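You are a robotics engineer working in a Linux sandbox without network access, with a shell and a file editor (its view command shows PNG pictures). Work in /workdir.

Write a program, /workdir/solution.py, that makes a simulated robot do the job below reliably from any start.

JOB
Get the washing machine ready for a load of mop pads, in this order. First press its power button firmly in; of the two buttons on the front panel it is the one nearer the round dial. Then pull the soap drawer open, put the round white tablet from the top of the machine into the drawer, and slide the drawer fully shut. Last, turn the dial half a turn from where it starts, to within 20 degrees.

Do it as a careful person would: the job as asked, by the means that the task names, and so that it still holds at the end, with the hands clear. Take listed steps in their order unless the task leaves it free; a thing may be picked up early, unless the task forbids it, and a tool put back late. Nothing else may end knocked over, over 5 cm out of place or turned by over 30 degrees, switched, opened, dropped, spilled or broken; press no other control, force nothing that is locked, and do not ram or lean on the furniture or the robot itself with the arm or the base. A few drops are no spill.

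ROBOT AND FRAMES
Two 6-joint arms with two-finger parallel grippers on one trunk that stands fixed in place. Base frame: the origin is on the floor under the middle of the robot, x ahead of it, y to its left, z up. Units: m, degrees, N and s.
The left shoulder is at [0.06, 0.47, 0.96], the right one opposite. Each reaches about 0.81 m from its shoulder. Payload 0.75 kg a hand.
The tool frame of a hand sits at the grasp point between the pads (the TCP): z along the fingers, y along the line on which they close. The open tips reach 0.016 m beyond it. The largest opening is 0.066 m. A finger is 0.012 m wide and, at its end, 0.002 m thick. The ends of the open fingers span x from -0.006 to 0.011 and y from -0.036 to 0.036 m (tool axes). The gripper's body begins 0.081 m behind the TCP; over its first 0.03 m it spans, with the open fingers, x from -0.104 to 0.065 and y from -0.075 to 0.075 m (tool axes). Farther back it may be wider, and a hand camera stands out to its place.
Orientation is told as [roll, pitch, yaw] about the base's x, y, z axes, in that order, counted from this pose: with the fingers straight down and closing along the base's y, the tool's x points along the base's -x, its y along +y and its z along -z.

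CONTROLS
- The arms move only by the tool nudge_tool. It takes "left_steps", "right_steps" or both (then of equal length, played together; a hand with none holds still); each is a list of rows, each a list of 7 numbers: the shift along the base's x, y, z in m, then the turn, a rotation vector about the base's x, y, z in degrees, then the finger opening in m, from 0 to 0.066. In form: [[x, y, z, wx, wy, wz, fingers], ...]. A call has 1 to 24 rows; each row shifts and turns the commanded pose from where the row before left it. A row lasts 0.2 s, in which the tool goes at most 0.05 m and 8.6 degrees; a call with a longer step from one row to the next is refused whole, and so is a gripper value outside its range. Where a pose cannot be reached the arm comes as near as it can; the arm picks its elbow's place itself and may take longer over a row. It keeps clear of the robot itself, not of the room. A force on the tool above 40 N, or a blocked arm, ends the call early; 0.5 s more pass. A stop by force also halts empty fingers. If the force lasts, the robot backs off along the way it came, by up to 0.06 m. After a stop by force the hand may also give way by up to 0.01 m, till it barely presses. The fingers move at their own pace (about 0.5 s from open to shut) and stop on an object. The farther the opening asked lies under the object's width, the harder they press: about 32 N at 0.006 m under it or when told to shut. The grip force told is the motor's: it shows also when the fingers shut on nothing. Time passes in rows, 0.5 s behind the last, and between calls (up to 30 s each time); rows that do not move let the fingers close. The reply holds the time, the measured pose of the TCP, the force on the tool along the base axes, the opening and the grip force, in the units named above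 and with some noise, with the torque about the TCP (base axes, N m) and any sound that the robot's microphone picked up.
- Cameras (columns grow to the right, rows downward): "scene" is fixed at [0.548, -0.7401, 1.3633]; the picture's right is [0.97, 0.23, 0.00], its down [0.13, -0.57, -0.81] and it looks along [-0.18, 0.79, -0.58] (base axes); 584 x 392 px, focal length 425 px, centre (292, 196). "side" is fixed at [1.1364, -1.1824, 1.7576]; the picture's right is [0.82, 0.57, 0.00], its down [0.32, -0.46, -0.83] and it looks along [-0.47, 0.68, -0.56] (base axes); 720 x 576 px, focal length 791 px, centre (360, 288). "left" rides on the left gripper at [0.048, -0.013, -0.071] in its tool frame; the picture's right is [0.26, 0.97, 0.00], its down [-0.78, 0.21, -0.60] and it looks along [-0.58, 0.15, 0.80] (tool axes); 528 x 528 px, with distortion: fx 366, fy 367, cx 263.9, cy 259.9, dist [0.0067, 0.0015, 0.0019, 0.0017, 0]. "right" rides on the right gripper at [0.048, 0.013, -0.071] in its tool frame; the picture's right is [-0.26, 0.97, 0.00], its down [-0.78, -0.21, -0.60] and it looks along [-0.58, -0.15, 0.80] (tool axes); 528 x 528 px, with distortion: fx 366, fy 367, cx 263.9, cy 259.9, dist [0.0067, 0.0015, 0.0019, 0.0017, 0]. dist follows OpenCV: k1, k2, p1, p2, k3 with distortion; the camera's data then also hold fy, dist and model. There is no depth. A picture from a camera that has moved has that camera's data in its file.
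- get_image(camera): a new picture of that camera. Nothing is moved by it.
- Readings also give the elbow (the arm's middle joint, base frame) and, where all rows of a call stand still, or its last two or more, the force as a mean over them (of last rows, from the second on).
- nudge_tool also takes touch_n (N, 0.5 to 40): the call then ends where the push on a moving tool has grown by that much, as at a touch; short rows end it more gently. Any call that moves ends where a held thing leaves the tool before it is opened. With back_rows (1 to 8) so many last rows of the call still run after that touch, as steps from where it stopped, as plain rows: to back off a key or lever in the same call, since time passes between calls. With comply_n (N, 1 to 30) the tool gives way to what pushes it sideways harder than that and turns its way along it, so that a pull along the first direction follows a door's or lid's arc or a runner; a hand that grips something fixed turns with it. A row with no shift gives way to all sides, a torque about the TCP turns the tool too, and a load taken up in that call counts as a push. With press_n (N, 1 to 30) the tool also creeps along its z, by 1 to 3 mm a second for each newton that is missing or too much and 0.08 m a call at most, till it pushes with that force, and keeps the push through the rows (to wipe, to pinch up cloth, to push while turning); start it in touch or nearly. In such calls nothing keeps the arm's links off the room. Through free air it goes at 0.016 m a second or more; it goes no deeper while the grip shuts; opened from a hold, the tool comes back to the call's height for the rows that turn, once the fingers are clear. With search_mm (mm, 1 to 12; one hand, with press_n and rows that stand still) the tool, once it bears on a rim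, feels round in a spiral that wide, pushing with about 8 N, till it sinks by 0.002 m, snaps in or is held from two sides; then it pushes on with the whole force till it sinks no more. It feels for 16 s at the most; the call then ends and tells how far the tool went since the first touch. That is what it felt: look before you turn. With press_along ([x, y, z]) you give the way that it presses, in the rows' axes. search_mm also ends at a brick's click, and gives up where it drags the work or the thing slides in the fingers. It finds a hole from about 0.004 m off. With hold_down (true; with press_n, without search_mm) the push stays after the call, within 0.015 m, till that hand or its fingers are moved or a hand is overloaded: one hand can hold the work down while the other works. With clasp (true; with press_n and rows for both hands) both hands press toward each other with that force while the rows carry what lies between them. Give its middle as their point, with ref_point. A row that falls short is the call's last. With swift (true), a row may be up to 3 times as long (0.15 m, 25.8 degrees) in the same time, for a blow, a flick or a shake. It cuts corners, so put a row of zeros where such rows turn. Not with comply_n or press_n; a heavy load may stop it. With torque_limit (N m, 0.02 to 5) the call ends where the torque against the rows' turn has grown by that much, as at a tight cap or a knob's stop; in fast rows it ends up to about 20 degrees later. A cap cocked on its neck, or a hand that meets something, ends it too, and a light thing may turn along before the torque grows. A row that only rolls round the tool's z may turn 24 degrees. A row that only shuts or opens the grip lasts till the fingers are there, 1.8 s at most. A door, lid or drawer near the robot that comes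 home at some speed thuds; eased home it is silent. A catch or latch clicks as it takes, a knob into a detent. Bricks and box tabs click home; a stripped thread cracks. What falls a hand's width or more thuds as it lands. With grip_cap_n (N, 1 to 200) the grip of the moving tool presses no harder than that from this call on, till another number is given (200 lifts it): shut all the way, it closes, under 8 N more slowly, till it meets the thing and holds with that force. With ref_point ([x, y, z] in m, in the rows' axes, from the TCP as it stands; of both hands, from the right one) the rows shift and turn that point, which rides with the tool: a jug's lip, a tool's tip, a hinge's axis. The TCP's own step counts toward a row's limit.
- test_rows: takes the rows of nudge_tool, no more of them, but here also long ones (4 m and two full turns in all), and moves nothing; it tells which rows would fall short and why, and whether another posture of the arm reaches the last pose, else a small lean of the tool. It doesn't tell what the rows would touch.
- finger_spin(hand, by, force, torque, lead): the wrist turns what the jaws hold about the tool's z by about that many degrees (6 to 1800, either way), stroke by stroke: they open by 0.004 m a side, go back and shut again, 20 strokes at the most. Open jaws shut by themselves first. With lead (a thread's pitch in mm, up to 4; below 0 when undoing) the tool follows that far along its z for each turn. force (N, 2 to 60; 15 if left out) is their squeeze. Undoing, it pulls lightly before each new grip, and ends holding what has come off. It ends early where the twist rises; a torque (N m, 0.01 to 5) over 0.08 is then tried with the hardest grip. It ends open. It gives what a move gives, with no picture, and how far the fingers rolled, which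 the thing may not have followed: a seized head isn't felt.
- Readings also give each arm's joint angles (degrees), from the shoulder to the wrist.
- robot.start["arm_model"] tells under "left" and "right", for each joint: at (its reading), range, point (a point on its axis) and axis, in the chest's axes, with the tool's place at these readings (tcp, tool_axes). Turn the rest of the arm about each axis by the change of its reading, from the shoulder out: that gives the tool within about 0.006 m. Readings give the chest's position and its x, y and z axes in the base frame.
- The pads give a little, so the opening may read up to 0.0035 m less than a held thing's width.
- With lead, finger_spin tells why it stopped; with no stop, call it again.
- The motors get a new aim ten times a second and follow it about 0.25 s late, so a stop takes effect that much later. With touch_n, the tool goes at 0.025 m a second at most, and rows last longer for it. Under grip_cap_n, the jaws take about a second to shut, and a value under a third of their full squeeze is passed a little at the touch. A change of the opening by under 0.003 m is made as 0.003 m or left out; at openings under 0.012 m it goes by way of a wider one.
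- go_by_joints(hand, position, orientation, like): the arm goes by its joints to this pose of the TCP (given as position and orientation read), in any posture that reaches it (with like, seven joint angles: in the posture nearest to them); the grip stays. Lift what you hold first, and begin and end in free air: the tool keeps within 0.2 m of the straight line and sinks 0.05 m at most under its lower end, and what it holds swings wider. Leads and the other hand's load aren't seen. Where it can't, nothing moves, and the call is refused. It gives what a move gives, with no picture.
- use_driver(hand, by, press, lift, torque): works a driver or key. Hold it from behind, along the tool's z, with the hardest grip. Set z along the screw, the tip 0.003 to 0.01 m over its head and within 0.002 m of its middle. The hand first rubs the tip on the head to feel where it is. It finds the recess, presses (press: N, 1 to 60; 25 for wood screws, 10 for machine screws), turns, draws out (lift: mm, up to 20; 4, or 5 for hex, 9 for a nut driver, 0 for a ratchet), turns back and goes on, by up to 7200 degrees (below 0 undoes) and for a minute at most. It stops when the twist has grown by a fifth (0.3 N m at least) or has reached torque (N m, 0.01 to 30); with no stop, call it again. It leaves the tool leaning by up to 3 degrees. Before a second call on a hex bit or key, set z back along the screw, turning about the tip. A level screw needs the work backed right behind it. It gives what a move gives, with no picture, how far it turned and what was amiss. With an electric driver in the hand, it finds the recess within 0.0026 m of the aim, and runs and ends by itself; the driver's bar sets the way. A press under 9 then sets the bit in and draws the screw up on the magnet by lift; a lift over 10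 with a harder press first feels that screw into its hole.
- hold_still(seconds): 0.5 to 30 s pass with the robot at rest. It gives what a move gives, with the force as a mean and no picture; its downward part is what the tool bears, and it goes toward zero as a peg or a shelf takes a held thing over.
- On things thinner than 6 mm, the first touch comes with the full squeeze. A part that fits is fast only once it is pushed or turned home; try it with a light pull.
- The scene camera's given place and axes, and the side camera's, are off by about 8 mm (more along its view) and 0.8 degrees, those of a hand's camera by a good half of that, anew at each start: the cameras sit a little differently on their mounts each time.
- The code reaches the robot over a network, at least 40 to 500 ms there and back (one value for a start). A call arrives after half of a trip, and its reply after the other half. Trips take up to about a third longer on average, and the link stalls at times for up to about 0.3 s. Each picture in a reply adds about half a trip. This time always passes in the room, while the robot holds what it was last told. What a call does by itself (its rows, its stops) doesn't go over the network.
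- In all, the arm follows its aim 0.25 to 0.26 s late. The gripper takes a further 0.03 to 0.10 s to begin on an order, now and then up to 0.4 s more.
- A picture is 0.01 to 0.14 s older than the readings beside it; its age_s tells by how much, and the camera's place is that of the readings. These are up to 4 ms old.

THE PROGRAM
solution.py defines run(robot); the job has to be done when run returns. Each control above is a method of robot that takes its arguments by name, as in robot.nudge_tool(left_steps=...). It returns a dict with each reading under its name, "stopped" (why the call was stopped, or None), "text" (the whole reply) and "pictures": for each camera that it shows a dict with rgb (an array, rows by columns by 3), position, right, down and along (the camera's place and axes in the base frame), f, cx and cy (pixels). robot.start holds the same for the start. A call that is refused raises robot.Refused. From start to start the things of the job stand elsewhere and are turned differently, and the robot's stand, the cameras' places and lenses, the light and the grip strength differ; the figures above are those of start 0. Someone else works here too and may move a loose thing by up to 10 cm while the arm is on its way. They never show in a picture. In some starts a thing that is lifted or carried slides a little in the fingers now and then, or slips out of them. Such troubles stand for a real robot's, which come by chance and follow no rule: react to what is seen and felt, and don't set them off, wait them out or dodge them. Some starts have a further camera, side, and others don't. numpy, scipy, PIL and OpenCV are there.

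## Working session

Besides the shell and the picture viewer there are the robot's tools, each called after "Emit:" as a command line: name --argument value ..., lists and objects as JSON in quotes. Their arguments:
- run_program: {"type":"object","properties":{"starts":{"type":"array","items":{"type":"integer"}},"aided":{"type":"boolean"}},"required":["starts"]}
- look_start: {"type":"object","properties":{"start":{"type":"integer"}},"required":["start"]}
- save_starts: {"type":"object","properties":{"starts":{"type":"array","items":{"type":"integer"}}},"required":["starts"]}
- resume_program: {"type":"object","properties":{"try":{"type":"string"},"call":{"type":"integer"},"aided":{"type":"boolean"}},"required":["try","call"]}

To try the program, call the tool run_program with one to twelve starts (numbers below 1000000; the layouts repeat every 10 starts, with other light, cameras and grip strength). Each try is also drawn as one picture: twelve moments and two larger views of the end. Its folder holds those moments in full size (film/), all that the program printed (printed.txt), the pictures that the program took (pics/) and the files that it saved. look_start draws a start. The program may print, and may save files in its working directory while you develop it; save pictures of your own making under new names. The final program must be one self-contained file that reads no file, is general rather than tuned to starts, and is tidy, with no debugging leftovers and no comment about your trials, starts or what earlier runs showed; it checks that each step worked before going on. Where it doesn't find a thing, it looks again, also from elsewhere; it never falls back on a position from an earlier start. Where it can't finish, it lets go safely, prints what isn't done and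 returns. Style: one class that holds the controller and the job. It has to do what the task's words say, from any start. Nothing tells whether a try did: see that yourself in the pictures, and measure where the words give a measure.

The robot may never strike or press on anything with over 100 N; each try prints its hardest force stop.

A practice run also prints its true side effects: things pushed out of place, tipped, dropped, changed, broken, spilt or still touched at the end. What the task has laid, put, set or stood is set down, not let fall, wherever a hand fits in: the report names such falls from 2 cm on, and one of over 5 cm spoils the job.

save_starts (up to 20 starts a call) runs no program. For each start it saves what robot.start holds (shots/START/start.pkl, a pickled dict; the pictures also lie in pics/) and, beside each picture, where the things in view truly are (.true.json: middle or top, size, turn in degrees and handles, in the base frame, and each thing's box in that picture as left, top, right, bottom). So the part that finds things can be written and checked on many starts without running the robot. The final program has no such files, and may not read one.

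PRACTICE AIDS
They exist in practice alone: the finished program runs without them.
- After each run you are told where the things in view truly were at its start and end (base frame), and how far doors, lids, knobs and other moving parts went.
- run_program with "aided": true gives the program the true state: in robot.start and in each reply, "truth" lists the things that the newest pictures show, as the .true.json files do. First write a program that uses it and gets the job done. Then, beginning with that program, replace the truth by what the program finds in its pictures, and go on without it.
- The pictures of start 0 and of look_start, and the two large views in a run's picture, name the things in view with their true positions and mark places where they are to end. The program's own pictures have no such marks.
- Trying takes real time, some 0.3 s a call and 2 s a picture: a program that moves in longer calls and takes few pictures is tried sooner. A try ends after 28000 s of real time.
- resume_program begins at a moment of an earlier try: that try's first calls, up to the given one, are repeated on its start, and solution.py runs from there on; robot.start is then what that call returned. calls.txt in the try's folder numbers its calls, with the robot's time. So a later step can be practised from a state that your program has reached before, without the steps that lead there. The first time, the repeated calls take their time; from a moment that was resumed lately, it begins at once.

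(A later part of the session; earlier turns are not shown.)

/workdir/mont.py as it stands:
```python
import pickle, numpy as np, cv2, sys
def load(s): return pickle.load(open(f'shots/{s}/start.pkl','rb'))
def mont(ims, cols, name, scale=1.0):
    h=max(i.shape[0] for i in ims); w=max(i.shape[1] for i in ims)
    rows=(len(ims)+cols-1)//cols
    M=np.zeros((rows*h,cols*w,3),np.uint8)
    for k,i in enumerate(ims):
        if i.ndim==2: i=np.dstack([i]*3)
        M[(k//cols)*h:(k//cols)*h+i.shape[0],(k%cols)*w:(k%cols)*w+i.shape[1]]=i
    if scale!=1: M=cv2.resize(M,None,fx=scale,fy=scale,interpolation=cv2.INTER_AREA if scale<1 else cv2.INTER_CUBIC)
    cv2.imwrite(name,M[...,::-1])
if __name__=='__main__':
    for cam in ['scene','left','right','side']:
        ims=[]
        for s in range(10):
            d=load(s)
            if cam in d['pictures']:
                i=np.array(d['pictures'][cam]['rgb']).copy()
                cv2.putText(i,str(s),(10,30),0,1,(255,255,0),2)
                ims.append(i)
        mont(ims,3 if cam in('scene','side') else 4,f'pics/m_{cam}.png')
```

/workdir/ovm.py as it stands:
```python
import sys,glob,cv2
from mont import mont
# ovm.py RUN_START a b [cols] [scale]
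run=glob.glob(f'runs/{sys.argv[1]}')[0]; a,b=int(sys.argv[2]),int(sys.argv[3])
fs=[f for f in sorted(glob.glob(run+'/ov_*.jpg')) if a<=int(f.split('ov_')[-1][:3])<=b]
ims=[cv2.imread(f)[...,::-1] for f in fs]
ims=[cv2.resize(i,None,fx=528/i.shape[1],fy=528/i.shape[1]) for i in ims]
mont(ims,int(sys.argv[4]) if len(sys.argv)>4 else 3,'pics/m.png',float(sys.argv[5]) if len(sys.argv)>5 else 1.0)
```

```bash
cd /workdir && sed -n '/check_drawer/,$p' runs/010_start0/log.txt | cut -c1-210; python3 ovm.py 010_start0 9 24 4 0.75
```

```text
  check_drawer((right,left)) t=68
    look_at((right,left), [-0.19  -0.103  0.8  ], the drawer) t=68
      go_to(plan(right b1 ease1.00 worth0.78 [[-190.  -184.8  932.4] y-0 p75 r0] q[ 55.   8. 106.  -4.  50.  13.])) t=68
        glide(right, [[ -88.2 -251.3  743.7] y21 p-2 r89]) -> True at [[ -87.4 -250.   744.6] y20 p-2 r89] F[-6.8 -5.5 -2.7] w0.0479   #41
        grip(right, 0.0660) -> 0.0657 at [[ -87.  -250.3  744.5] y20 p-2 r88] F[ 1.  -0.7 -0.3] w0.0657   #42
        go_by_joints(right, [ -34.329   29.883  144.196  114.488  120.    -111.993]) -> True at [[ 139.6 -395.   991.7] y-11 p-33 r63] F[  7.1   3.8 -12.6] w0.0657   #44
        go_by_joints(right, [ 55.295   8.156 105.732  -4.023  49.702  13.266]) -> True at [[-187.8 -191.5  913.1] y-1 p78 r-1] F[ 0.6  0.  -5.5] w0.0657   #47
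         truth 9 tablet [-211.  118.  860.] 0 [-0.0, 0.186, -0.0]
      register(view9) -> True share 0.81 len 2367 ch [ 1.2 -0.5 -0.4] [-0.4  3.1  2.7] err [ 0.3  0.1 -0.4 -0.5  0.9  0.1] [-4.  1.  1.]
    = view9 
    measure_drawer(view9) -> 0.1880 [(0.188, 3.68), (0.186, 3.23), (0.19, 1.74), (0.184, 0.35), (0.152, -0.06), (0.126, -0.1)]
  = view9 
load_tablet() t=79
  pick_tablet() t=79
    find_tablet() t=79
         truth 10 tablet [-211.  118.  860.] 0 [-0.0, 0.186, -0.0]
         truth 11 tablet [-211.  118.  860.] 0 [-0.0, 0.186, -0.0]
         truth 12 tablet [-211.  118.  860.] 0 [-0.0, 0.186, -0.0]
         truth 13 tablet [-211.  118.  860.] 0 [-0.0, 0.186, -0.0]
      survey_lid((view10,view11,view12,view13)) t=79
        register(view10) -> True share 0.70 len 1785 ch [ 0.1  0.4 -0. ] [  0.5   5.6 -15.2]
        register(view11) -> True share 0.78 len 2297 ch [ 0.1 -0.1  0. ] [-0.  -0.8 -0.2] err [ 0.3  0.1 -0.3 -0.6  0.9  0.2] [-4.  1.  0.]
        register(view12) -> True share 0.99 len 473 ch [ 0.1  0.  -0. ] [-0.9  0.4 -0.2] err [ 0.2 -0.  -0.   0.2 -0.2 -0. ] [-1. -0.  0.]
        register(view13) -> True share 0.66 len 1298 ch [0.6 0.1 0.2] [ 2.6 -5.2  2.1]
        spot_tablet((view10,view11,view12,view13), [-0.3   0.    0.85], [0.3   0.552 0.85 ]) -> [-0.207  0.113  0.86 ] (np.float32(1.1762565), np.float32(0.7733857))
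    plan_tablet() -> plan(left b1 ease1.00 worth0.90 [[-206.   111.9  870.6] y-120 p80 r-0] q[ 37.  46.  55.   6.  71. -39.]) 
    go_to(plan(left b1 ease1.00 worth0.90 [[-206.   111.9  870.6] y-120 p80 r-0] q[ 37.  46.  55.   6.  71. -39.])) t=79
      go_by_joints(right, [  0. -15.  95.   0.  90.   0.]) -> True at [[  97.3 -386.2 1109.6] y-50 p83 r-5] F[ 1.1  1.6 -7.9] w0.0657   #54
      go_by_joints(left, [ 36.859  42.363  45.77    6.017  84.183 -38.199]) -> True at [[-217.8  117.4  946.8] y-125 p81 r-6] F[-24.2  -3.9  -3.7] w0.0659   #56
    sight_tablet(left) t=88
         truth 14 tablet [-211.  118.  860.] 0 [-0.0, 0.186, -0.0]
      register(view14) -> True share 0.95 len 577 ch [ 0.3 -0.2 -0.4] [-7.1  2.4  1.2] err [ 0.  -0.3  0.1 -0.1 -0.2 -0.7] [-6.  4. -1.]
      spot_tablet((view14), (-0.3000,0,0.8500), (0.3000,0.5520,0.8500)) -> [-0.217  0.118  0.86 ] (np.float32(0.6612139), np.float32(0.86121386))
      measure_tablet(view14, True) -> [-0.217  0.119  0.859] share 0.97 len 307 ch [-0.3 -0.2  1.3]
    = True 
    glide(left, [[-223.7  122.4  918.6] y-120 p80 r-0]) -> True at [[-222.5  123.9  920.7] y-118 p80 r2] F[25.1  3.8  2.6] w0.0659   #58
    glide(left, [[-223.7  122.4  918.6] y-120 p80 r-0]) -> True at [[-224.6  121.8  913.6] y-121 p80 r-0] F[6.6 1.8 5.4] w0.0659   #59
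    glide(left, [[-223.7  122.4  918.6] y-120 p80 r-0]) -> True at [[-222.6  121.5  918.5] y-121 p80 r-0] F[-24.7  -3.9  -3. ] w0.0659   #60
    sight_tablet(left) t=92
         truth 15 tablet [-211.  118.  860.] 0 [-0.0, 0.186, -0.0]
      register(view15) -> True share 0.94 len 479 ch [ 0.  -0.1  0. ] [-1.2  0.2 -0.3] err [-0.  -0.3  0.2 -0.1 -0.4 -0.7] [-7.  5. -0.]
      spot_tablet((view15), (-0.3000,0,0.8500), (0.3000,0.5520,0.8500)) -> [-0.219  0.118  0.86 ] (np.float32(0.61969817), np.float32(0.81969815))
      measure_tablet(view15, True) -> [-0.218  0.118  0.858] share 0.99 len 359 ch [-0.8  0.5  1.8]
    = True 
    glide(left, [[-218.7  118.3  878.7] y-120 p80 r-0]) -> True at [[-218.4  117.5  877.7] y-121 p80 r-1] F[4.9 1.5 4.8] w0.0659   #62
    glide(left, [[-217.1  117.4  868.8] y-120 p80 r-0]) -> True at [[-217.2  117.5  868.6] y-121 p80 r-1] F[-0.   0.6  6.1] w0.0659   #63
    grip(left, 0) -> 0.0382 at [[-215.4  120.7  867.9] y-117 p80 r3] F[19.7  3.6 11. ] w0.0382   #64
    glide(left, [[-217.1  117.4  903.8] y-120 p80 r-0]) -> True at [[-215.8  117.   904.6] y-119 p80 r1] F[-1.   0.1 -7.8] w0.0382   #65
  = left 
  set_down(plan(left b1 ease0.86 worth0.67 [[-231.9  -94.   803.3] y-90 p82 r180] q[  61.   51.   58.   -2.   63. -163.])) t=99
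    carry(plan(left b1 ease0.86 worth0.67 [[-231.9  -94.   803.3] y-90 p82 r180] q[  61.   51.   58.   -2.   63. -163.])) t=99
      glide(left, [[-231.9  -94.   883.3] y-90 p82 r180]) -> True at [[-231.7  -94.8  881.4] y-91 p82 r179] F[ 6.1 -1.4  5.2] w0.0386   #67
       truth 16 tablet [-219.  -94.  870.] 18 [-0.0, 0.186, -0.0]
    register(view16) -> True share 1.00 len 854 ch [-0.4 -0.4  0. ] [ 0.8 -2.8  1.4] err [ 0.1 -0.3  0.1  0.1 -0.7 -0.5] [-8.  4. -1.]
    glide(left, [[-231.9  -94.   838.3] y-90 p82 r180]) -> True at [[-230.2  -94.3  838.4] y-90 p82 r180] F[ 4.3 -2.2  4.4] w0.0386   #69
       truth 17 tablet [-219.  -90.  825.] 18 [-0.0, 0.186, -0.0]
    register(view17) -> True share 0.89 len 574 ch [ 0.1 -0.  -0. ] [0.2 0.2 2.1] err [ 0.1 -0.5 -0.   0.  -0.5 -0.5] [-7.  4. -0.]
    glide(left, [[-231.9  -94.   803.3] y-90 p82 r180]) -> True at [[-232.   -93.   803.9] y-89 p82 r-179] F[ 4.7 -0.5  4.7] w0.0386   #71
    glide(left, [[-227.   -94.   768.7] y-90 p82 r180]) -> True at [[-227.2  -94.1  771.1] y-91 p82 r179] F[-20.7   5.5   5.7] w0.0386   #72
    grip(left, 0.0490) -> 0.0485 at [[-226.8  -94.3  771.2] y-91 p81 r179] F[-2.3  0.6  0.3] w0.0485   #73
    glide(left, [[-231.9  -94.   803.3] y-90 p82 r180], [[-231.9  -94.   838.3] y-90 p82 r180], [[-231.9  -94.   883.3] y-90 p82 r180]) -> True at [[-230.9  -91.6  882.6] y-90 p82 r180] F[ 1.3 -0.4 -7.8] w0.048
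  tablet_is_in_drawer(left) t=121
    look_at((left), (90,100)) t=121
      go_to(plan(left b1 ease1.00 worth0.61 [[-264.3 -129.9  930. ] y-40 p90 r0] q[64. 47. 42. -0. 92. 70.])) t=121
        grip(left, 0.0660) -> 0.0655 at [[-230.6  -91.7  885.4] y-90 p82 r180] F[-2.5  1.  -7.7] w0.0655   #75
        go_by_joints(left, [64.427 47.101 41.991 -0.027 91.859 69.983]) -> True at [[-265.5 -127.9  921.8] y72 p89 r112] F[-12.2   5.2  -0.6] w0.0655   #78
         truth 18 tablet [-216.  -90.  751.] 0 [-0.0, 0.186, -0.0]
      register(view18) -> True share 0.84 len 1819 ch [0.  1.1 0.7] [  6.5  -2.  -10.2] err [-0.2  0.4  0.3  0.4 -0.7 -0.2] [-6. -2. -1.]
    = view18 
    spot_tablet((view18), [-0.25  -0.148  0.741], [-0.2   -0.018  0.741]) -> [-0.22  -0.098  0.751] (np.float32(0.62496006), np.float32(0.82496005))
  = True 
shut_drawer() t=128
  plan_push() -> plan(right b-1 ease1.00 worth0.69 [[-120.   -15.3  806.5] y-0 p25 r0] q[ 44.  42. 105.   0. -33.   0.]) 
  go_to(plan(right b-1 ease1.00 worth0.69 [[-120.   -15.3  806.5] y-0 p25 r0] q[ 44.  42. 105.   0. -33.   0.])) t=128
    go_by_joints(left, [  0. -15.  95.   0.  90.   0.]) -> True at [[-562.2  275.8 1108.6] y-47 p82 r-2] F[8.7 8.  8.7] w0.0655   #81
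    go_by_joints(right, [ 19.087  -9.265 117.697   9.863  34.156  -2.642]) -> True at [[  42.  -224.8 1013.3] y-17 p53 r12] F[ 0.6 -0.1  7. ] w0.0657   #82
    go_by_joints(right, [ 46.562   8.478 153.376  -1.12  -54.869   2.094]) -> True at [[-138.1 -218.   902.6] y3 p18 r2] F[1.  3.7 8.5] w0.0657   #84
    go_by_joints(right, [ 44.133  14.198 156.266   0.094 -56.082  -0.064]) -> True at [[-121.7 -241.9  857.4] y0 p25 r0] F[-1.4  4.9  6.1] w0.0657   #85
     truth 19 tablet [-216.  -90.  751.] 0 [-0.0, 0.186, -0.0]
  register(view19) -> True share 0.94 len 1597 ch [-0.1 -0.4 -0.5] [ 3.9  0.3 -0.1] err [ 0.   0.1 -0.4 -0.1  1.  -0.3] [-3.  0.  1.]
  grip(right, 0) -> 0.0000 at [[-116.  -243.2  854.8] y-1 p26 r-0] F[-3.3  2.1  2.1] w0.0000   #87
  glide(right, [[-120.  -223.3  806.5] y-0 p25 r0]) -> True at [[-119.8 -221.4  809.4] y-0 p25 r0] F[-0.6 -4.9 10.2] w0.0000   #88
  glide(right, [[-120.   -30.3  806.5] y-0 p25 r0]) -> True at [[-121.   -32.3  806.3] y0 p25 r0] F[ -0.6 -14.4   6.1] w0.0000   #90
  press(right, [[-120.   -15.3  806.5] y-0 p25 r0], 14, 0.0160) t=148
    glide(right, [[-120.   -27.3  806.5] y-0 p25 r0]) -> True at [[-119.6  -29.4  804.7] y-0 p25 r0] F[ -1.  -14.5   8.1] w0.0000   #91
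    glide(right, [[-120.   -27.3  806.5] y-0 p25 r0]) -> True at [[-119.   -28.9  804. ] y-0 p25 r0] F[ -0.9 -13.9   4.9] w0.0000   #92
    glide(right, [[-120.   -27.3  806.5] y-0 p25 r0]) -> True at [[-119.   -28.7  804. ] y0 p25 r0] F[ -2.5 -12.7   7.2] w0.0000   #93
    glide(right, [[-120.   -27.3  806.5] y-0 p25 r0]) -> True at [[-119.   -26.8  805.1] y-0 p25 r0] F[  0.9 -15.2   5.8] w0.0000   #94
    glide(right, [[-120.   -23.3  806.5] y-0 p25 r0]) -> True at [[-119.   -23.8  804.9] y-0 p25 r-0] F[  0.9 -15.5   6.4] w0.0000   #95
    glide(right, [[-120.   -21.3  806.5] y-0 p25 r0]) -> True at [[-119.2  -21.2  806.5] y-0 p25 r-0] F[  1.2 -14.7   5.4] w0.0000   #96
    glide(right, [[-120.   -19.8  806.5] y-0 p25 r0]) -> True at [[-119.5  -20.2  806.9] y-0 p25 r-0] F[  1.2 -12.7   7.9] w0.0000   #97
    glide(right, [[-120.   -18.3  806.5] y-0 p25 r0]) -> True at [[-119.7  -18.3  807.2] y-0 p25 r-0] F[  1.4 -14.1   6.1] w0.0000  click #98
    glide(right, [[-120.   -16.8  806.5] y-0 p25 r0]) -> True at [[-119.6  -17.2  807.3] y-0 p25 r-0] F[  2.1 -20.7   9. ] w0.0000   #99
    glide(right, [[-120.   -15.3  806.5] y-0 p25 r0]) -> True at [[-119.5  -17.   807.2] y-0 p25 r-0] F[  1.5 -28.4  12.4] w0.0000   #100
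    STOPPED stopped in row 2 (right hand): the force on the tool passed its limit at 40 N (the readings are from after the stop); the commanded pose is now the measured one
    glide(right, [[-120.   -13.8  806.5] y-0 p25 r0]) -> False at [[-119.3  -17.1  805.9] y-0 p25 r-0] F[ -1.  -19.9   8.5] w0.0006 stopped in row 2 (right hand): the force on the tool passed its limit at 40 N 
  = True 
  glide(right, [[-119.3  -67.1  805.9] y-0 p25 r-0]) -> True at [[-119.3  -59.8  821. ] y-0 p23 r-0] F[ -0.4  11.6 -10.7] w0.0000   #102
  check_drawer((right)) t=163
    look_at((right), [-0.19  -0.011  0.8  ], the drawer) t=163
      go_to(plan(right b1 ease1.00 worth0.78 [[-190.   -92.3  932.4] y-0 p75 r0] q[53. 25. 82. -2. 58. 10.])) t=163
        grip(right, 0.0660) -> 0.0659 at [[-119.4  -60.6  821.8] y-0 p23 r0] F[ -1.3  11.3 -11.5] w0.0659   #103
        go_by_joints(right, [ 45.12   29.37  125.868  -6.965 -36.598  12.553]) -> True at [[-135.  -111.1  804.5] y5 p31 r9] F[ -0.4   8.9 -12.5] w0.0659   #104
        go_by_joints(right, [53.468 24.73  81.56  -2.437 58.188  9.957]) -> True at [[-187.2  -97.4  905.6] y-2 p78 r-2] F[ 1.  -0.6 -8.7] w0.0659   #106
         truth 20 tablet [-216.   96.  751.] 0 [-0.0, -0.0, -0.0]
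      register(view20) -> True share 0.88 len 1967 ch [ 0.  -0.2  0.3] [-0.7 -1.7  2.5] err [ 0.2 -0.1 -0.5 -0.3  1.4 -0.4] [-4. -1.  1.]
    = view20 
    measure_drawer(view20) -> 0.0000 [(0.0, 4.39), (0.002, 3.61), (0.068, 1.39), (0.004, 1.0), (0.07, 0.67), (0.14, 0.57)]
  = view20 
turn_dial() t=169
  plan_stroke(180) -> plan(right b-1 ease1.00 worth0.96 [[  0.  -20.5 776. ] y-0 p-0 r-150] q[  28.   61.   97.  -18.  -70. -143.]) 
  close_in(plan(right b-1 ease1.00 worth0.96 [[  0.  -20.5 776. ] y-0 p-0 r-150] q[  28.   61.   97.  -18.  -70. -143.])) t=169
    go_to(plan(right b-1 ease1.00 worth0.96 [[  0.  -20.5 776. ] y-0 p-0 r-150] q[  28.   61.   97.  -18.  -70. -143.])) t=169
      go_by_joints(right, [ 20.818  16.828 113.257   3.656 -20.312 -69.653]) -> True at [[109.3 -95.7 946.7] y-25 p23 r-67] F[ 5.8 14.4 -5.4] w0.0659   #109
      go_by_joints(right, [  22.799   57.211  116.329  -21.793  -84.758 -146.915]) -> True at [[   2.4 -110.6  773.6] y-0 p1 r-150] F[3.5 5.5 3.8] w0.0659   #110
       truth 21 tablet [-216.   96.  751.] 0 [-0.0, -0.0, -0.0]
    register(view21) -> True share 0.92 len 2681 ch [-0.4  0.8  0.6] [ 3.6 -0.4 -2. ] err [ 0.2  0.2 -0.7 -0.9  1.6  0.4] [-2. -5.  2.]
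    glide(right, [[  0.  -60.5 776. ] y-0 p-0 r-150]) -> True at [[  2.1 -59.1 777.4] y0 p-0 r-150] F[-1.6 -9.5  8.9] w0.0659   #112
    glide(right, [[  0.  -60.5 776. ] y-0 p-0 r-150]) -> True at [[ -0.1 -59.4 776.5] y0 p-0 r-150] F[2.3 4.9 3.7] w0.0659   #113
       truth 22 tablet [-216.   96.  751.] 0 [-0.0, -0.0, -0.0]
    register(view22) -> True share 0.87 len 2122 ch [0.  0.1 0.3] [ 0.8  0.9 -0.6] err [ 0.2  0.2 -0.9 -1.1  1.6  0.6] [-1. -5.  1.]
  = view22 
     truth 23 tablet [-216.   96.  751.] 0 [-0.0, -0.0, -0.0]
  register(view23) -> True share 0.85 len 2076 ch [0.  0.  0.1] [ 0.2  0.2 -0.2] err [ 0.2  0.3 -0.9 -1.2  1.6  0.6] [-1. -5.  1.]
  pointer_angle(view23) -> 0.0431 (np.int64(93), np.float64(92.8983242646481))
  glide(right, [[  0.  -28.5 776. ] y-0 p-0 r-150]) -> True at [[ -0.6 -28.5 775.5] y-0 p0 r-150] F[-2.6 -9.6  9.8] w0.0659   #116
  glide(right, [[  0.  -20.5 776. ] y-0 p-0 r-150]) -> True at [[ -0.2 -20.4 776.4] y-0 p0 r-150] F[ -2.6 -11.4   9.6] w0.0659   #117
  grip(right, 0) -> 0.0510 at [[ -0.2 -20.3 775.6] y-0 p0 r-150] F[ -3.  -14.4  10.9] w0.0510   #118
  glide(right, [[  0.2 -20.3 776.4] y0 p-0 r30]) -> True at [[  1.  -19.8 777.9] y-0 p-1 r30] F[-1.9 -3.9  6.8] w0.0510  click, click #120
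  grip(right, 0.0660) -> 0.0659 at [[  1.  -19.8 777.9] y-0 p-1 r30] F[ 0.8  0.2 -0.6] w0.0659   #121
  glide(right, [[  1.  -59.8 777.5] y-0 p-1 r30]) -> True at [[  1.2 -59.9 775.3] y0 p-1 r31] F[  1.3   9.5 -14.9] w0.0659   #122
     truth 24 tablet [-216.   96.  751.] 0 [-0.0, -0.0, 179.6]
  register(view24) -> True share 0.84 len 2043 ch [-0.  -0.7 -0.3] [-0.2 -2.4 -2.3] err [ 0.2  0.4 -0.7 -0.9  1.3 -0.3] [-2. -6.  1.]
  pointer_angle(view24) -> 173.7910 (np.int64(86), np.float64(85.90466155083067))
hands_clear() t=196
  glide(right, [[  1.  -74.5 773.5] y-0 p-1 r30], [[  1.  -86.5 773.5] y-0 p-1 r30]) -> True at [[  0.9 -86.3 772.4] y-0 p-1 r30] F[  1.6   8.4 -14.3] w0.0659   #124
  go_by_joints(right, [ 25.718  22.123 140.016 -17.683 -71.998  33.792]) -> True at [[ -23.7 -161.6  908.2] y-1 p4 r28] F[  3.8   7.2 -13.7] w0.0659   #125
  go_by_joints(right, [  0. -15.  95.   0.  90.   0.]) -> True at [[ 105.5 -390.3 1109.9] y-53 p83 r-8] F[-0.1  1.1 -7.8] w0.0659   #128
```

View /workdir/pics/m.png

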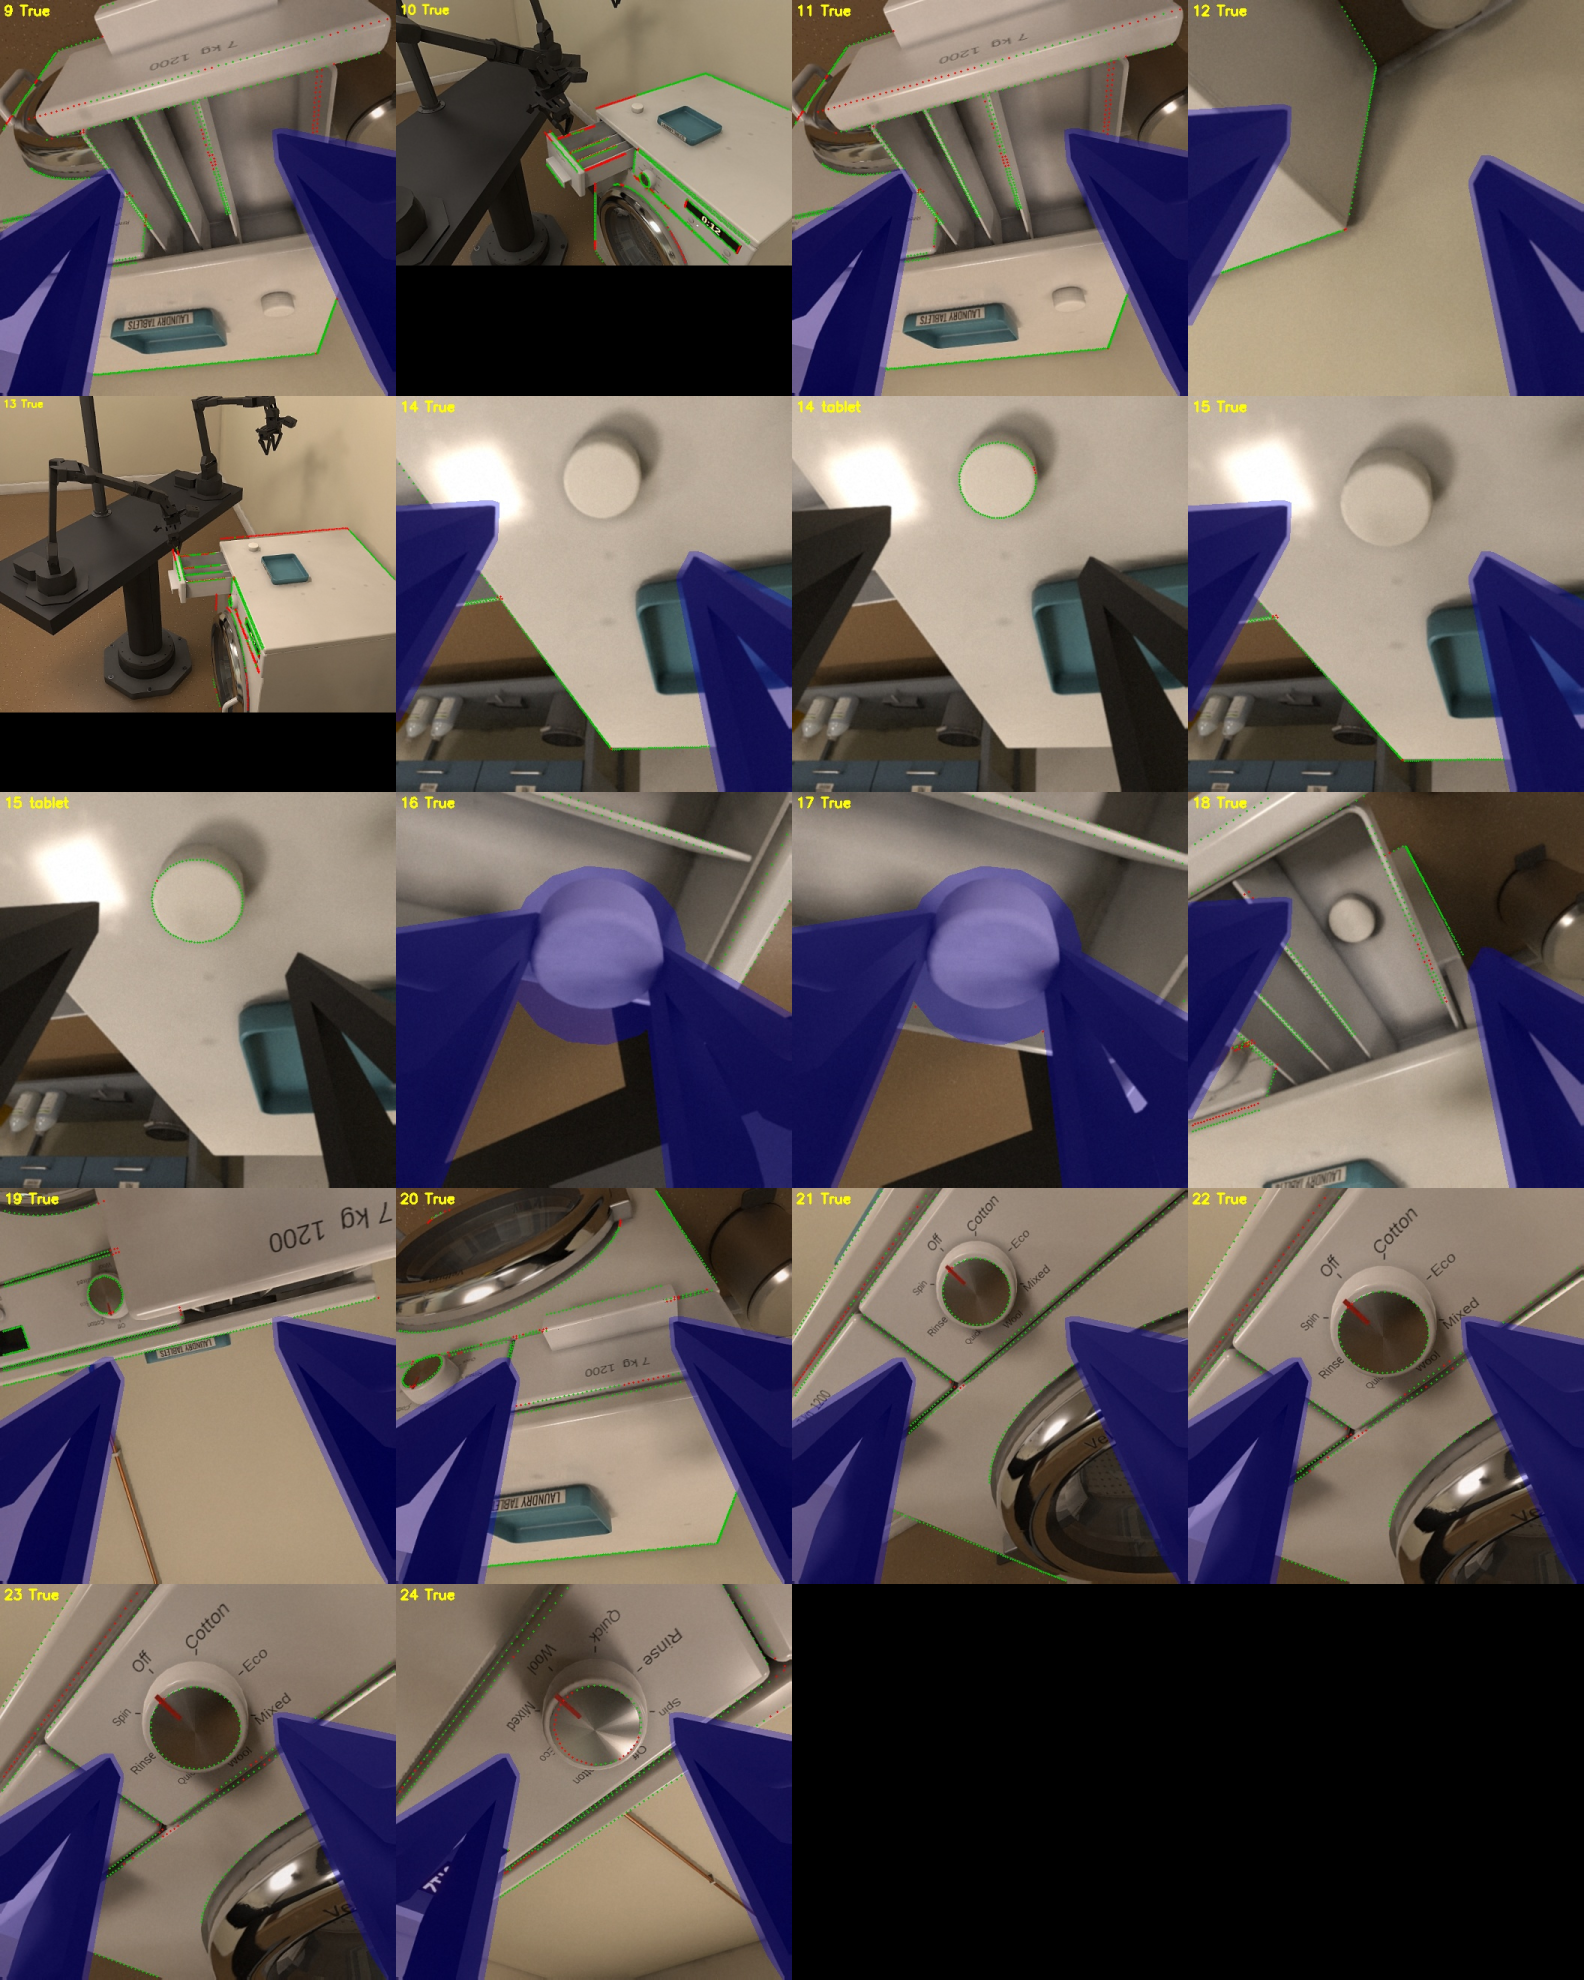

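```bash
cd /workdir && sed -n '/press(right/,/display_is/p' runs/010_start2/log.txt | cut -c1-170;  sed -n '/load_tablet/,$p' runs/010_start2/log.txt | cut -c1-190; for s in 7 8; do echo; echo $s; sed -n '/load_tablet/,$p' runs/010_start$s/log.txt | grep -v "truth" | head -42 | cut -c1-190; grep truth runs/010_start$s/log.txt | tail -1; done; python3 ovm.py 010_start7 13 22 4 0.75; cp pics/m.png pics/m7.png;  python3 ovm.py 010_start8 11 20 4 0.75
```

```text
  press(right, [[150.1 -18.5 767.4] y-20 p20 r0], 16, 0.0140) t=24
    glide(right, [[150.1 -30.5 767.4] y-20 p20 r0]) -> True at [[148.3 -30.7 767.1] y-20 p20 r-0] F[ -7.7 -15.8   8.8] w0.0000   #9
    glide(right, [[150.1 -26.5 767.4] y-20 p20 r0]) -> True at [[149.8 -26.7 767.1] y-20 p20 r-0] F[ -7.9 -16.4   8.3] w0.0000   #10
    glide(right, [[150.1 -24.5 767.4] y-20 p20 r0]) -> True at [[152.  -25.1 766.4] y-20 p20 r0] F[ -7.1 -17.3   8.7] w0.0000   #11
    glide(right, [[150.1 -23.  767.4] y-20 p20 r0]) -> True at [[149.6 -21.9 766.7] y-20 p20 r0] F[ -7.1 -16.8   9.4] w0.0000   #12
    glide(right, [[150.1 -21.5 767.4] y-20 p20 r0]) -> True at [[150.  -21.1 768.1] y-20 p20 r0] F[ -5.3 -13.    8.7] w0.0000   #13
    glide(right, [[150.1 -20.  767.4] y-20 p20 r0]) -> True at [[150.7 -20.2 767.1] y-20 p20 r0] F[ -7.6 -16.7   8.3] w0.0000   #14
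    glide(right, [[150.1 -18.5 767.4] y-20 p20 r0]) -> True at [[151.4 -19.2 767.3] y-20 p20 r0] F[ -6.2 -15.7   9. ] w0.0000   #15
    glide(right, [[150.1 -17.  767.4] y-20 p20 r0]) -> True at [[150.9 -17.  767. ] y-20 p20 r0] F[ -8.3 -18.3   9.6] w0.0000   #16
    glide(right, [[150.1 -15.5 767.4] y-20 p20 r0]) -> True at [[150.9 -15.9 766.9] y-20 p20 r0] F[ -6.8 -17.8   8.9] w0.0000  click #17
    glide(right, [[150.1 -14.  767.4] y-20 p20 r0]) -> True at [[150.9 -14.9 766.4] y-20 p20 r0] F[ -8.7 -20.7  10.9] w0.0000   #18
    glide(right, [[150.1 -12.5 767.4] y-20 p20 r0]) -> True at [[151.7 -14.9 765.5] y-20 p20 r1] F[-10.3 -28.7  12.6] w0.0000   #19
    STOPPED stopped in row 2 (right hand): the force on the tool passed its limit at 40 N (the readings are from after the stop); the commanded pose is now the measured o
    glide(right, [[150.1 -11.  767.4] y-20 p20 r0]) -> False at [[155.8 -16.2 764. ] y-21 p21 r1] F[ 3.3  3.3 -0.9] w0.0000 stopped in row 2 (right hand): the force on th
  = True 
  glide(right, [[150.1 -38.5 767.4] y-20 p20 r0], [[134.  -62.6 784.5] y-20 p20 r0]) -> True at [[132.8 -53.9 801.5] y-20 p18 r1] F[  8.2  14.9 -11.7] w0.0000   #21
  grip(right, 0.0660) -> 0.0660 at [[132.5 -54.5 801.6] y-20 p18 r1] F[ 1.1  2.3 -0.2] w0.0660   #22
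  glide(right, [[ 114.7 -115.6  825. ] y-20 p20 r0]) -> True at [[ 114.6 -110.4  836.2] y-20 p19 r0] F[  5.6  13.6 -11.2] w0.0660   #23
     truth 6 tablet [ 50.  25. 860.] 0 [-0.0, 0.0, -0.0]
  register(view6) -> True share 0.98 len 1830 ch [-0.1 -0.   0. ] [-0.   0.3 -0.2] err [ 0.  -0.2 -0.6 -0.5 -0.4  0.3] [-1. -2. -3.]
  display_is_lit(view6) -> True (2730, array([ 27. , 239.1, 255. ]))
load_tablet() t=85
  pick_tablet() t=85
    find_tablet() t=85
         truth 10 tablet [ 50.  25. 860.] 0 [-0.0, 0.1876, -0.0]
         truth 11 tablet [ 50.  25. 860.] 0 [-0.0, 0.1876, -0.0]
         truth 12 tablet [ 50.  25. 860.] 0 [-0.0, 0.1876, -0.0]
         truth 13 tablet [ 50.  25. 860.] 0 [-0.0, 0.1876, -0.0]
      survey_lid((view10,view11,view12,view13)) t=85
        register(view10) -> True share 0.62 len 555 ch [ 0.  -0.5 -0.1] [ 5.4  1.  -2.9]
        register(view11) -> True share 0.74 len 2153 ch [ 0. -0.  0.] [ 0.1 -0.3  0. ] err [ 0.2 -0.2 -0.5 -0.3 -0.9  0.4] [-2. -4. -1.]
        register(view12) -> True share 0.98 len 543 ch [0.1 0.3 0.2] [-2.   0.2 -0.3] err [-0.  -0.1 -0.1  2.2 -2.  -1.2] [-2.  1. -0.]
        register(view13) -> True share 0.86 len 1522 ch [ 0.3 -0.3  0.2] [-4.4 -0.4  0.6]
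        spot_tablet((view10,view11,view12,view13), [-0.3   0.    0.85], [0.3   0.552 0.85 ]) -> [0.063 0.022 0.86 ] (np.float32(0.75245494), np.float32(0.89809114))
    plan_tablet() -> plan(right b1 ease1.00 worth0.59 [[ 61.6  17.3 870.8] y-15 p49 r0] q[29. 55. 48.  1. 38. -1.]) 
    go_to(plan(right b1 ease1.00 worth0.59 [[ 61.6  17.3 870.8] y-15 p49 r0] q[29. 55. 48.  1. 38. -1.])) t=85
      go_by_joints(right, [29.1   41.621 58.689  0.926 40.238 -1.25 ]) -> True at [[ 51.4 -19.1 932.3] y-15 p51 r0] F[ -5.5 -19.7   0.1] w0.0660   #53
    sight_tablet(right) t=90
         truth 14 tablet [ 50.  25. 860.] 0 [-0.0, 0.1876, -0.0]
      register(view14) -> True share 0.68 len 761 ch [-0.1  0.  -0.2] [ 2.3 -0.6 -1.6] err [ 0.   0.1 -0.6 -0.4 -1.   0.4] [-2. -4. -0.]
      spot_tablet((view14), (-0.3000,0,0.8500), (0.3000,0.5520,0.8500)) -> None (np.float32(-1.0), np.float32(9.8879235e-18))
    = False 
    glide(right, [[ 53.1 -14.4 943.6] y-15 p49 r0]) -> True at [[ 52.9 -14.7 941.7] y-15 p49 r-0] F[ 2.4  5.4 -6.7] w0.0660   #55
  pick_tablet() t=92
    find_tablet() t=92
         truth 15 tablet [ 50.  25. 860.] 0 [-0.0, 0.1876, -0.0]
         truth 16 tablet [ 50.  25. 860.] 0 [-0.0, 0.1876, -0.0]
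         truth 17 tablet [ 50.  25. 860.] 0 [-0.0, 0.1876, -0.0]
         truth 18 tablet [ 50.  25. 860.] 0 [-0.0, 0.1876, -0.0]
      survey_lid((view15,view16,view17,view18)) t=92
        register(view15) -> False share 0.31 len 350 ch [ 0.5 -0.4  0.6] [ 6.1 -1.6 -0.8]
        register(view16) -> True share 0.63 len 551 ch [ 0.1 -0.1  0.1] [ 0.3 -0.1 -0.7] err [ 0.   0.3 -0.7 -0.3 -1.1  0.3] [-3. -5.  0.]
        register(view17) -> True share 0.98 len 543 ch [-0.  0.  0.] [-0.5 -0.1  0.1] err [-0.1 -0.1 -0.1  2.2 -2.  -1.2] [-2.  1. -0.]
        register(view18) -> True share 0.86 len 1535 ch [ 0.3 -0.3  0.1] [-3.9 -0.4 -0.4]
        spot_tablet((view16,view17,view18), [-0.3   0.    0.85], [0.3   0.552 0.85 ]) -> [0.246 0.265 0.86 ] (np.float32(0.5827011), np.float32(0.55297273))
hands_clear() t=92
  go_by_joints(right, [  0. -15.  95.   0.  90.   0.]) -> True at [[ 102.5 -433.3 1115.9] y-46 p80 r-2] F[8.7 9.3 5.7] w0.0660   #61

7
load_tablet() t=81
  pick_tablet() t=81
    find_tablet() t=81
      survey_lid((view10,view11,view12,view13)) t=81
        register(view10) -> True share 0.66 len 626 ch [-0.1 -1.  -0.7] [ 8.  -0.7 -1.2]
        register(view11) -> True share 0.76 len 2352 ch [ 0.  -0.1 -0. ] [-0.1  0.  -0.4] err [ 0.5  0.7 -0.4 -2.9  0.2  4.4] [ 1. -3. -2.]
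        register(view12) -> True share 0.99 len 401 ch [0.5 0.2 0.1] [-1.2  1.3 -0.5] err [-0.  -0.2 -0.2  3.7 -3.8  5.1] [-4.  2. -1.]
        register(view13) -> True share 0.80 len 1419 ch [-0.3  0.1  0.2] [0.8 2.1 1.4]
        spot_tablet((view10,view11,view12,view13), [-0.3   0.    0.85], [0.3   0.552 0.85 ]) -> [-0.261  0.069  0.86 ] (np.float32(1.1434367), np.float32(0.7086701))
    plan_tablet() -> plan(left b1 ease1.00 worth1.00 [[-261.    66.   869.5] y-180 p90 r0] q[ 44.  43.  61.  -4.  81. -96.]) 
    go_to(plan(left b1 ease1.00 worth1.00 [[-261.    66.   869.5] y-180 p90 r0] q[ 44.  43.  61.  -4.  81. -96.])) t=81
      go_by_joints(right, [  0. -15.  95.   0.  90.   0.]) -> True at [[  99.4 -386.  1105.4] y-65 p82 r-16] F[ 0.1 -0.2 -8.3] w0.0657   #58
      go_by_joints(left, [ 44.349  40.662  48.697  -3.742  94.925 -95.885]) -> True at [[-264.2   67.3  947.7] y106 p89 r-74] F[-25.1  -1.7  -5.3] w0.0659   #60
    sight_tablet(left) t=89
      register(view14) -> True share 0.79 len 1170 ch [-0.8 -0.2 -0.5] [-0.5  1.3  0.9] err [-0.3 -0.3 -0.3  4.5 -3.9  4.3] [-5.  3. -1.]
      spot_tablet((view14), (-0.3000,0,0.8500), (0.3000,0.5520,0.8500)) -> [-0.261  0.069  0.86 ] (np.float32(0.6555448), np.float32(0.8555448))
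      measure_tablet(view14, True) -> [-0.261  0.068  0.859] share 1.00 len 293 ch [0.  1.2 0.9]
    = True 
    glide(left, [[-261.    64.8  918.6] y-180 p90 r0]) -> True at [[-260.5   63.9  919.7] y-138 p90 r43] F[5.  0.8 5.4] w0.0659   #62
    sight_tablet(left) t=92
      register(view15) -> True share 0.78 len 1258 ch [-0.3  0.  -0.1] [-0.3  0.7 -1.2] err [-0.4 -0.3 -0.2  4.8 -4.   4.1] [-5.  4. -1.]
      spot_tablet((view15), (-0.3000,0,0.8500), (0.3000,0.5520,0.8500)) -> [-0.232  0.039  0.86 ] (np.float32(0.5193559), np.float32(0.67881703))
      measure_tablet(view15, True) -> None share 0.34 len 90 ch [ 1.7 -0.8  0.1]
    = False 
    glide(left, [[-261.    66.   954.5] y-180 p90 r0]) -> True at [[-261.2   65.5  955.8] y-76 p90 r104] F[-2.3 -0.6 -8.5] w0.0659   #64
  pick_tablet() t=94
    find_tablet() t=94
      survey_lid((view16,view17,view18,view19)) t=94
        register(view16) -> True share 0.71 len 676 ch [-0.1 -1.  -0.6] [ 8.2 -0.7 -0.9]
        register(view17) -> True share 1.00 len 371 ch [0.3 0.3 0.5] [-2.3  0.8  1.6] err [ 0.6  0.5 -0.4 -2.4  0.4  4. ] [ 1. -2. -1.]
        register(view18) -> True share 0.80 len 1225 ch [-0.1 -0.1  0.1] [0.1 0.9 0.4] err [-0.5 -0.3 -0.2  4.9 -4.1  4.1] [-5.  4. -1.]
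        register(view19) -> False share 0.24 len 511 ch [ 0.2 -0.  -0.1] [ 1.6 -1.1 -2. ]
        spot_tablet((view16,view17,view18), [-0.3   0.    0.85], [0.3   0.552 0.85 ]) -> [-0.259  0.069  0.86 ] (np.float32(1.0066433), np.float32(0.85664433))
    plan_tablet() -> plan(left b1 ease1.00 worth1.00 [[-259.5   66.   869.5] y-180 p90 r0] q[ 45.  44.  59.  -5.  81. -95.]) 
    go_to(plan(left b1 ease1.00 worth1.00 [[-259.5   66.   869.5] y-180 p90 r0] q[ 45.  44.  59.  -5.  81. -95.])) t=94
      go_by_joints(left, [ 44.895  41.664  47.089  -4.86   95.831 -94.812]) -> True at [[-261.2   66.1  949. ] y89 p89 r-91] F[-16.1   0.5  -1.8] w0.0659   #69
    sight_tablet(left) t=97
      register(view20) -> True share 0.80 len 1211 ch [-0.  0. -0.] [-0.   0.4 -0.2] err [-0.5 -0.3 -0.2  4.9 -4.1  4.1] [-5.  4. -1.]
      spot_tablet((view20), (-0.3000,0,0.8500), (0.3000,0.5520,0.8500)) -> [-0.261  0.069  0.86 ] (np.float32(0.65397966), np.float32(0.85397965))
      measure_tablet(view20, True) -> [-0.261  0.069  0.859] share 1.00 len 296 ch [ 0.2 -0.1  1. ]
    = True 
    glide(left, [[-261.2   66.1  918.5] y-180 p90 r0]) -> True at [[-260.2   66.3  922.7] y-94 p89 r86] F[24.1 -0.3  2.3] w0.0659   #71
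         truth 45 tablet [-269.   72.  860.] 0 [-0.0, 0.1881, -0.0]

8
load_tablet() t=81
  pick_tablet() t=81
    find_tablet() t=81
      survey_lid((view10,view11,view12,view13)) t=81
        register(view10) -> True share 0.76 len 940 ch [-0.1  0.4 -0.3] [-4.2  3.1 -6. ]
        register(view11) -> True share 0.98 len 778 ch [-0.4  0.1  0. ] [-0.5 -1.9  2.6] err [ 0.1 -0.2 -0.3  0.9  0.7 -0.6] [-2. -2. -0.]
        register(view12) -> True share 0.79 len 2277 ch [ 0. -0. -0.] [ 0.   0.6 -0.5] err [-0.5  1.1  0.1 -0.8  0.4 -5.1] [ 1.  1. -3.]
        register(view13) -> True share 0.65 len 2102 ch [0.2 0.1 0.1] [ -4.7  14.  -13.9]
        spot_tablet((view10,view11,view12,view13), [-0.3   0.    0.85], [0.3   0.552 0.85 ]) -> [0.171 0.02  0.86 ] (np.float32(0.6066333), np.float32(0.85215724))
    plan_tablet() -> plan(right b1 ease1.00 worth0.65 [[171.   15.3 871.2] y-0 p55 r0] q[ 27.  52.  50. -21.  47.  37.]) 
    go_to(plan(right b1 ease1.00 worth0.65 [[171.   15.3 871.2] y-0 p55 r0] q[ 27.  52.  50. -21.  47.  37.])) t=81
      go_by_joints(left, [  0. -15.  95.   0.  90.   0.]) -> True at [[-520.2 -284.4 1102.3] y10 p83 r14] F[ 1.3 10.6  6. ] w0.0659   #54
      go_by_joints(right, [ 28.036  41.744  55.287 -20.519  52.716  36.232]) -> True at [[173.6 -16.9 936.9] y-1 p57 r-1] F[ 10.8 -19.5   0.1] w0.0659   #56
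    sight_tablet(right) t=90
      register(view14) -> True share 0.74 len 932 ch [ 0.2 -0.1  0.3] [ 0.5 -0.7 -3.6] err [ 0.1  0.1 -0.4  0.7  0.3 -0.7] [-4. -2. -1.]
      spot_tablet((view14), (-0.3000,0,0.8500), (0.3000,0.5520,0.8500)) -> [0.167 0.021 0.86 ] (np.float32(0.44063562), np.float32(0.6406356))
      measure_tablet(view14, True) -> [0.168 0.023 0.859] share 0.85 len 213 ch [-1.3 -1.5  0.5]
    = True 
    glide(right, [[167.8 -10.3 911.6] y-0 p55 r0]) -> True at [[168.5 -10.8 911. ] y0 p55 r0] F[-1.1  2.8  5.4] w0.0659   #58
    sight_tablet(right) t=92
      register(view15) -> True share 0.72 len 1060 ch [ 0.2 -0.1  0.1] [ 1.   0.6 -1.5] err [ 0.   0.3 -0.5  0.6  0.1 -0.8] [-4. -2. -2.]
      spot_tablet((view15), (-0.3000,0,0.8500), (0.3000,0.5520,0.8500)) -> [0.192 0.051 0.86 ] (np.float32(0.4816178), np.float32(0.6816178))
      measure_tablet(view15, True) -> None share 0.45 len 92 ch [-0.3  0.6 -0.7]
    = False 
    glide(right, [[171.  -13.4 947.2] y-0 p55 r0]) -> True at [[170.8 -12.7 947.5] y0 p55 r0] F[-0.1  0.6 -7.8] w0.0659   #60
  pick_tablet() t=94
    find_tablet() t=94
      survey_lid((view16,view17,view18,view19)) t=94
        register(view16) -> True share 0.89 len 1075 ch [0.1 0.5 0.5] [-8.1 -3.   1.3]
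        register(view17) -> True share 0.72 len 608 ch [ 0.  0. -0.] [-0.1 -0.2 -0.1] err [ 0.   0.3 -0.5  0.7  0.1 -0.8] [-5. -3. -2.]
        register(view18) -> True share 0.63 len 464 ch [-0.4 -0.4 -0. ] [ 1.2 -1.3 -0.7] err [-0.5  1.1  0.3 -0.4  0.7 -5.2] [ 1.  0. -4.]
        register(view19) -> True share 0.58 len 1850 ch [0.  0.  0.1] [ -5.6  16.  -13.2]
        spot_tablet((view16,view17,view18,view19), [-0.3   0.    0.85], [0.3   0.552 0.85 ]) -> [0.168 0.02  0.86 ] (np.float32(0.701978), np.float32(0.8296277))
    plan_tablet() -> plan(right b1 ease1.00 worth0.65 [[168.   15.3 871.2] y-0 p55 r0] q[ 27.  53.  48. -21.  49.  37.]) 
    go_to(plan(right b1 ease1.00 worth0.65 [[168.   15.3 871.2] y-0 p55 r0] q[ 27.  53.  48. -21.  49.  37.])) t=94
      go_by_joints(right, [ 28.374  42.342  53.201 -20.151  54.542  36.202]) -> True at [[170.5 -14.  941.8] y-1 p56 r-0] F[ 5.  -6.4  3. ] w0.0659   #65
    sight_tablet(right) t=98
      register(view20) -> True share 0.71 len 720 ch [ 0.  0. -0.] [ 0.   0.1 -0. ] err [ 0.   0.3 -0.5  0.7  0.1 -0.8] [-5. -3. -2.]
      spot_tablet((view20), (-0.3000,0,0.8500), (0.3000,0.5520,0.8500)) -> [0.168 0.021 0.86 ] (np.float32(0.5971846), np.float32(0.7971846))
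      measure_tablet(view20, True) -> [0.169 0.022 0.859] share 1.00 len 256 ch [-0.6 -1.3  0.8]
    = True 
    glide(right, [[168.6 -10.6 911.4] y-0 p55 r0]) -> True at [[167.  -11.3 905.7] y0 p55 r0] F[-2.6  6.7  5.1] w0.0659   #67
         truth 40 tablet [170.  29. 860.] 0 [-0.0, 0.1883, -0.0]
```

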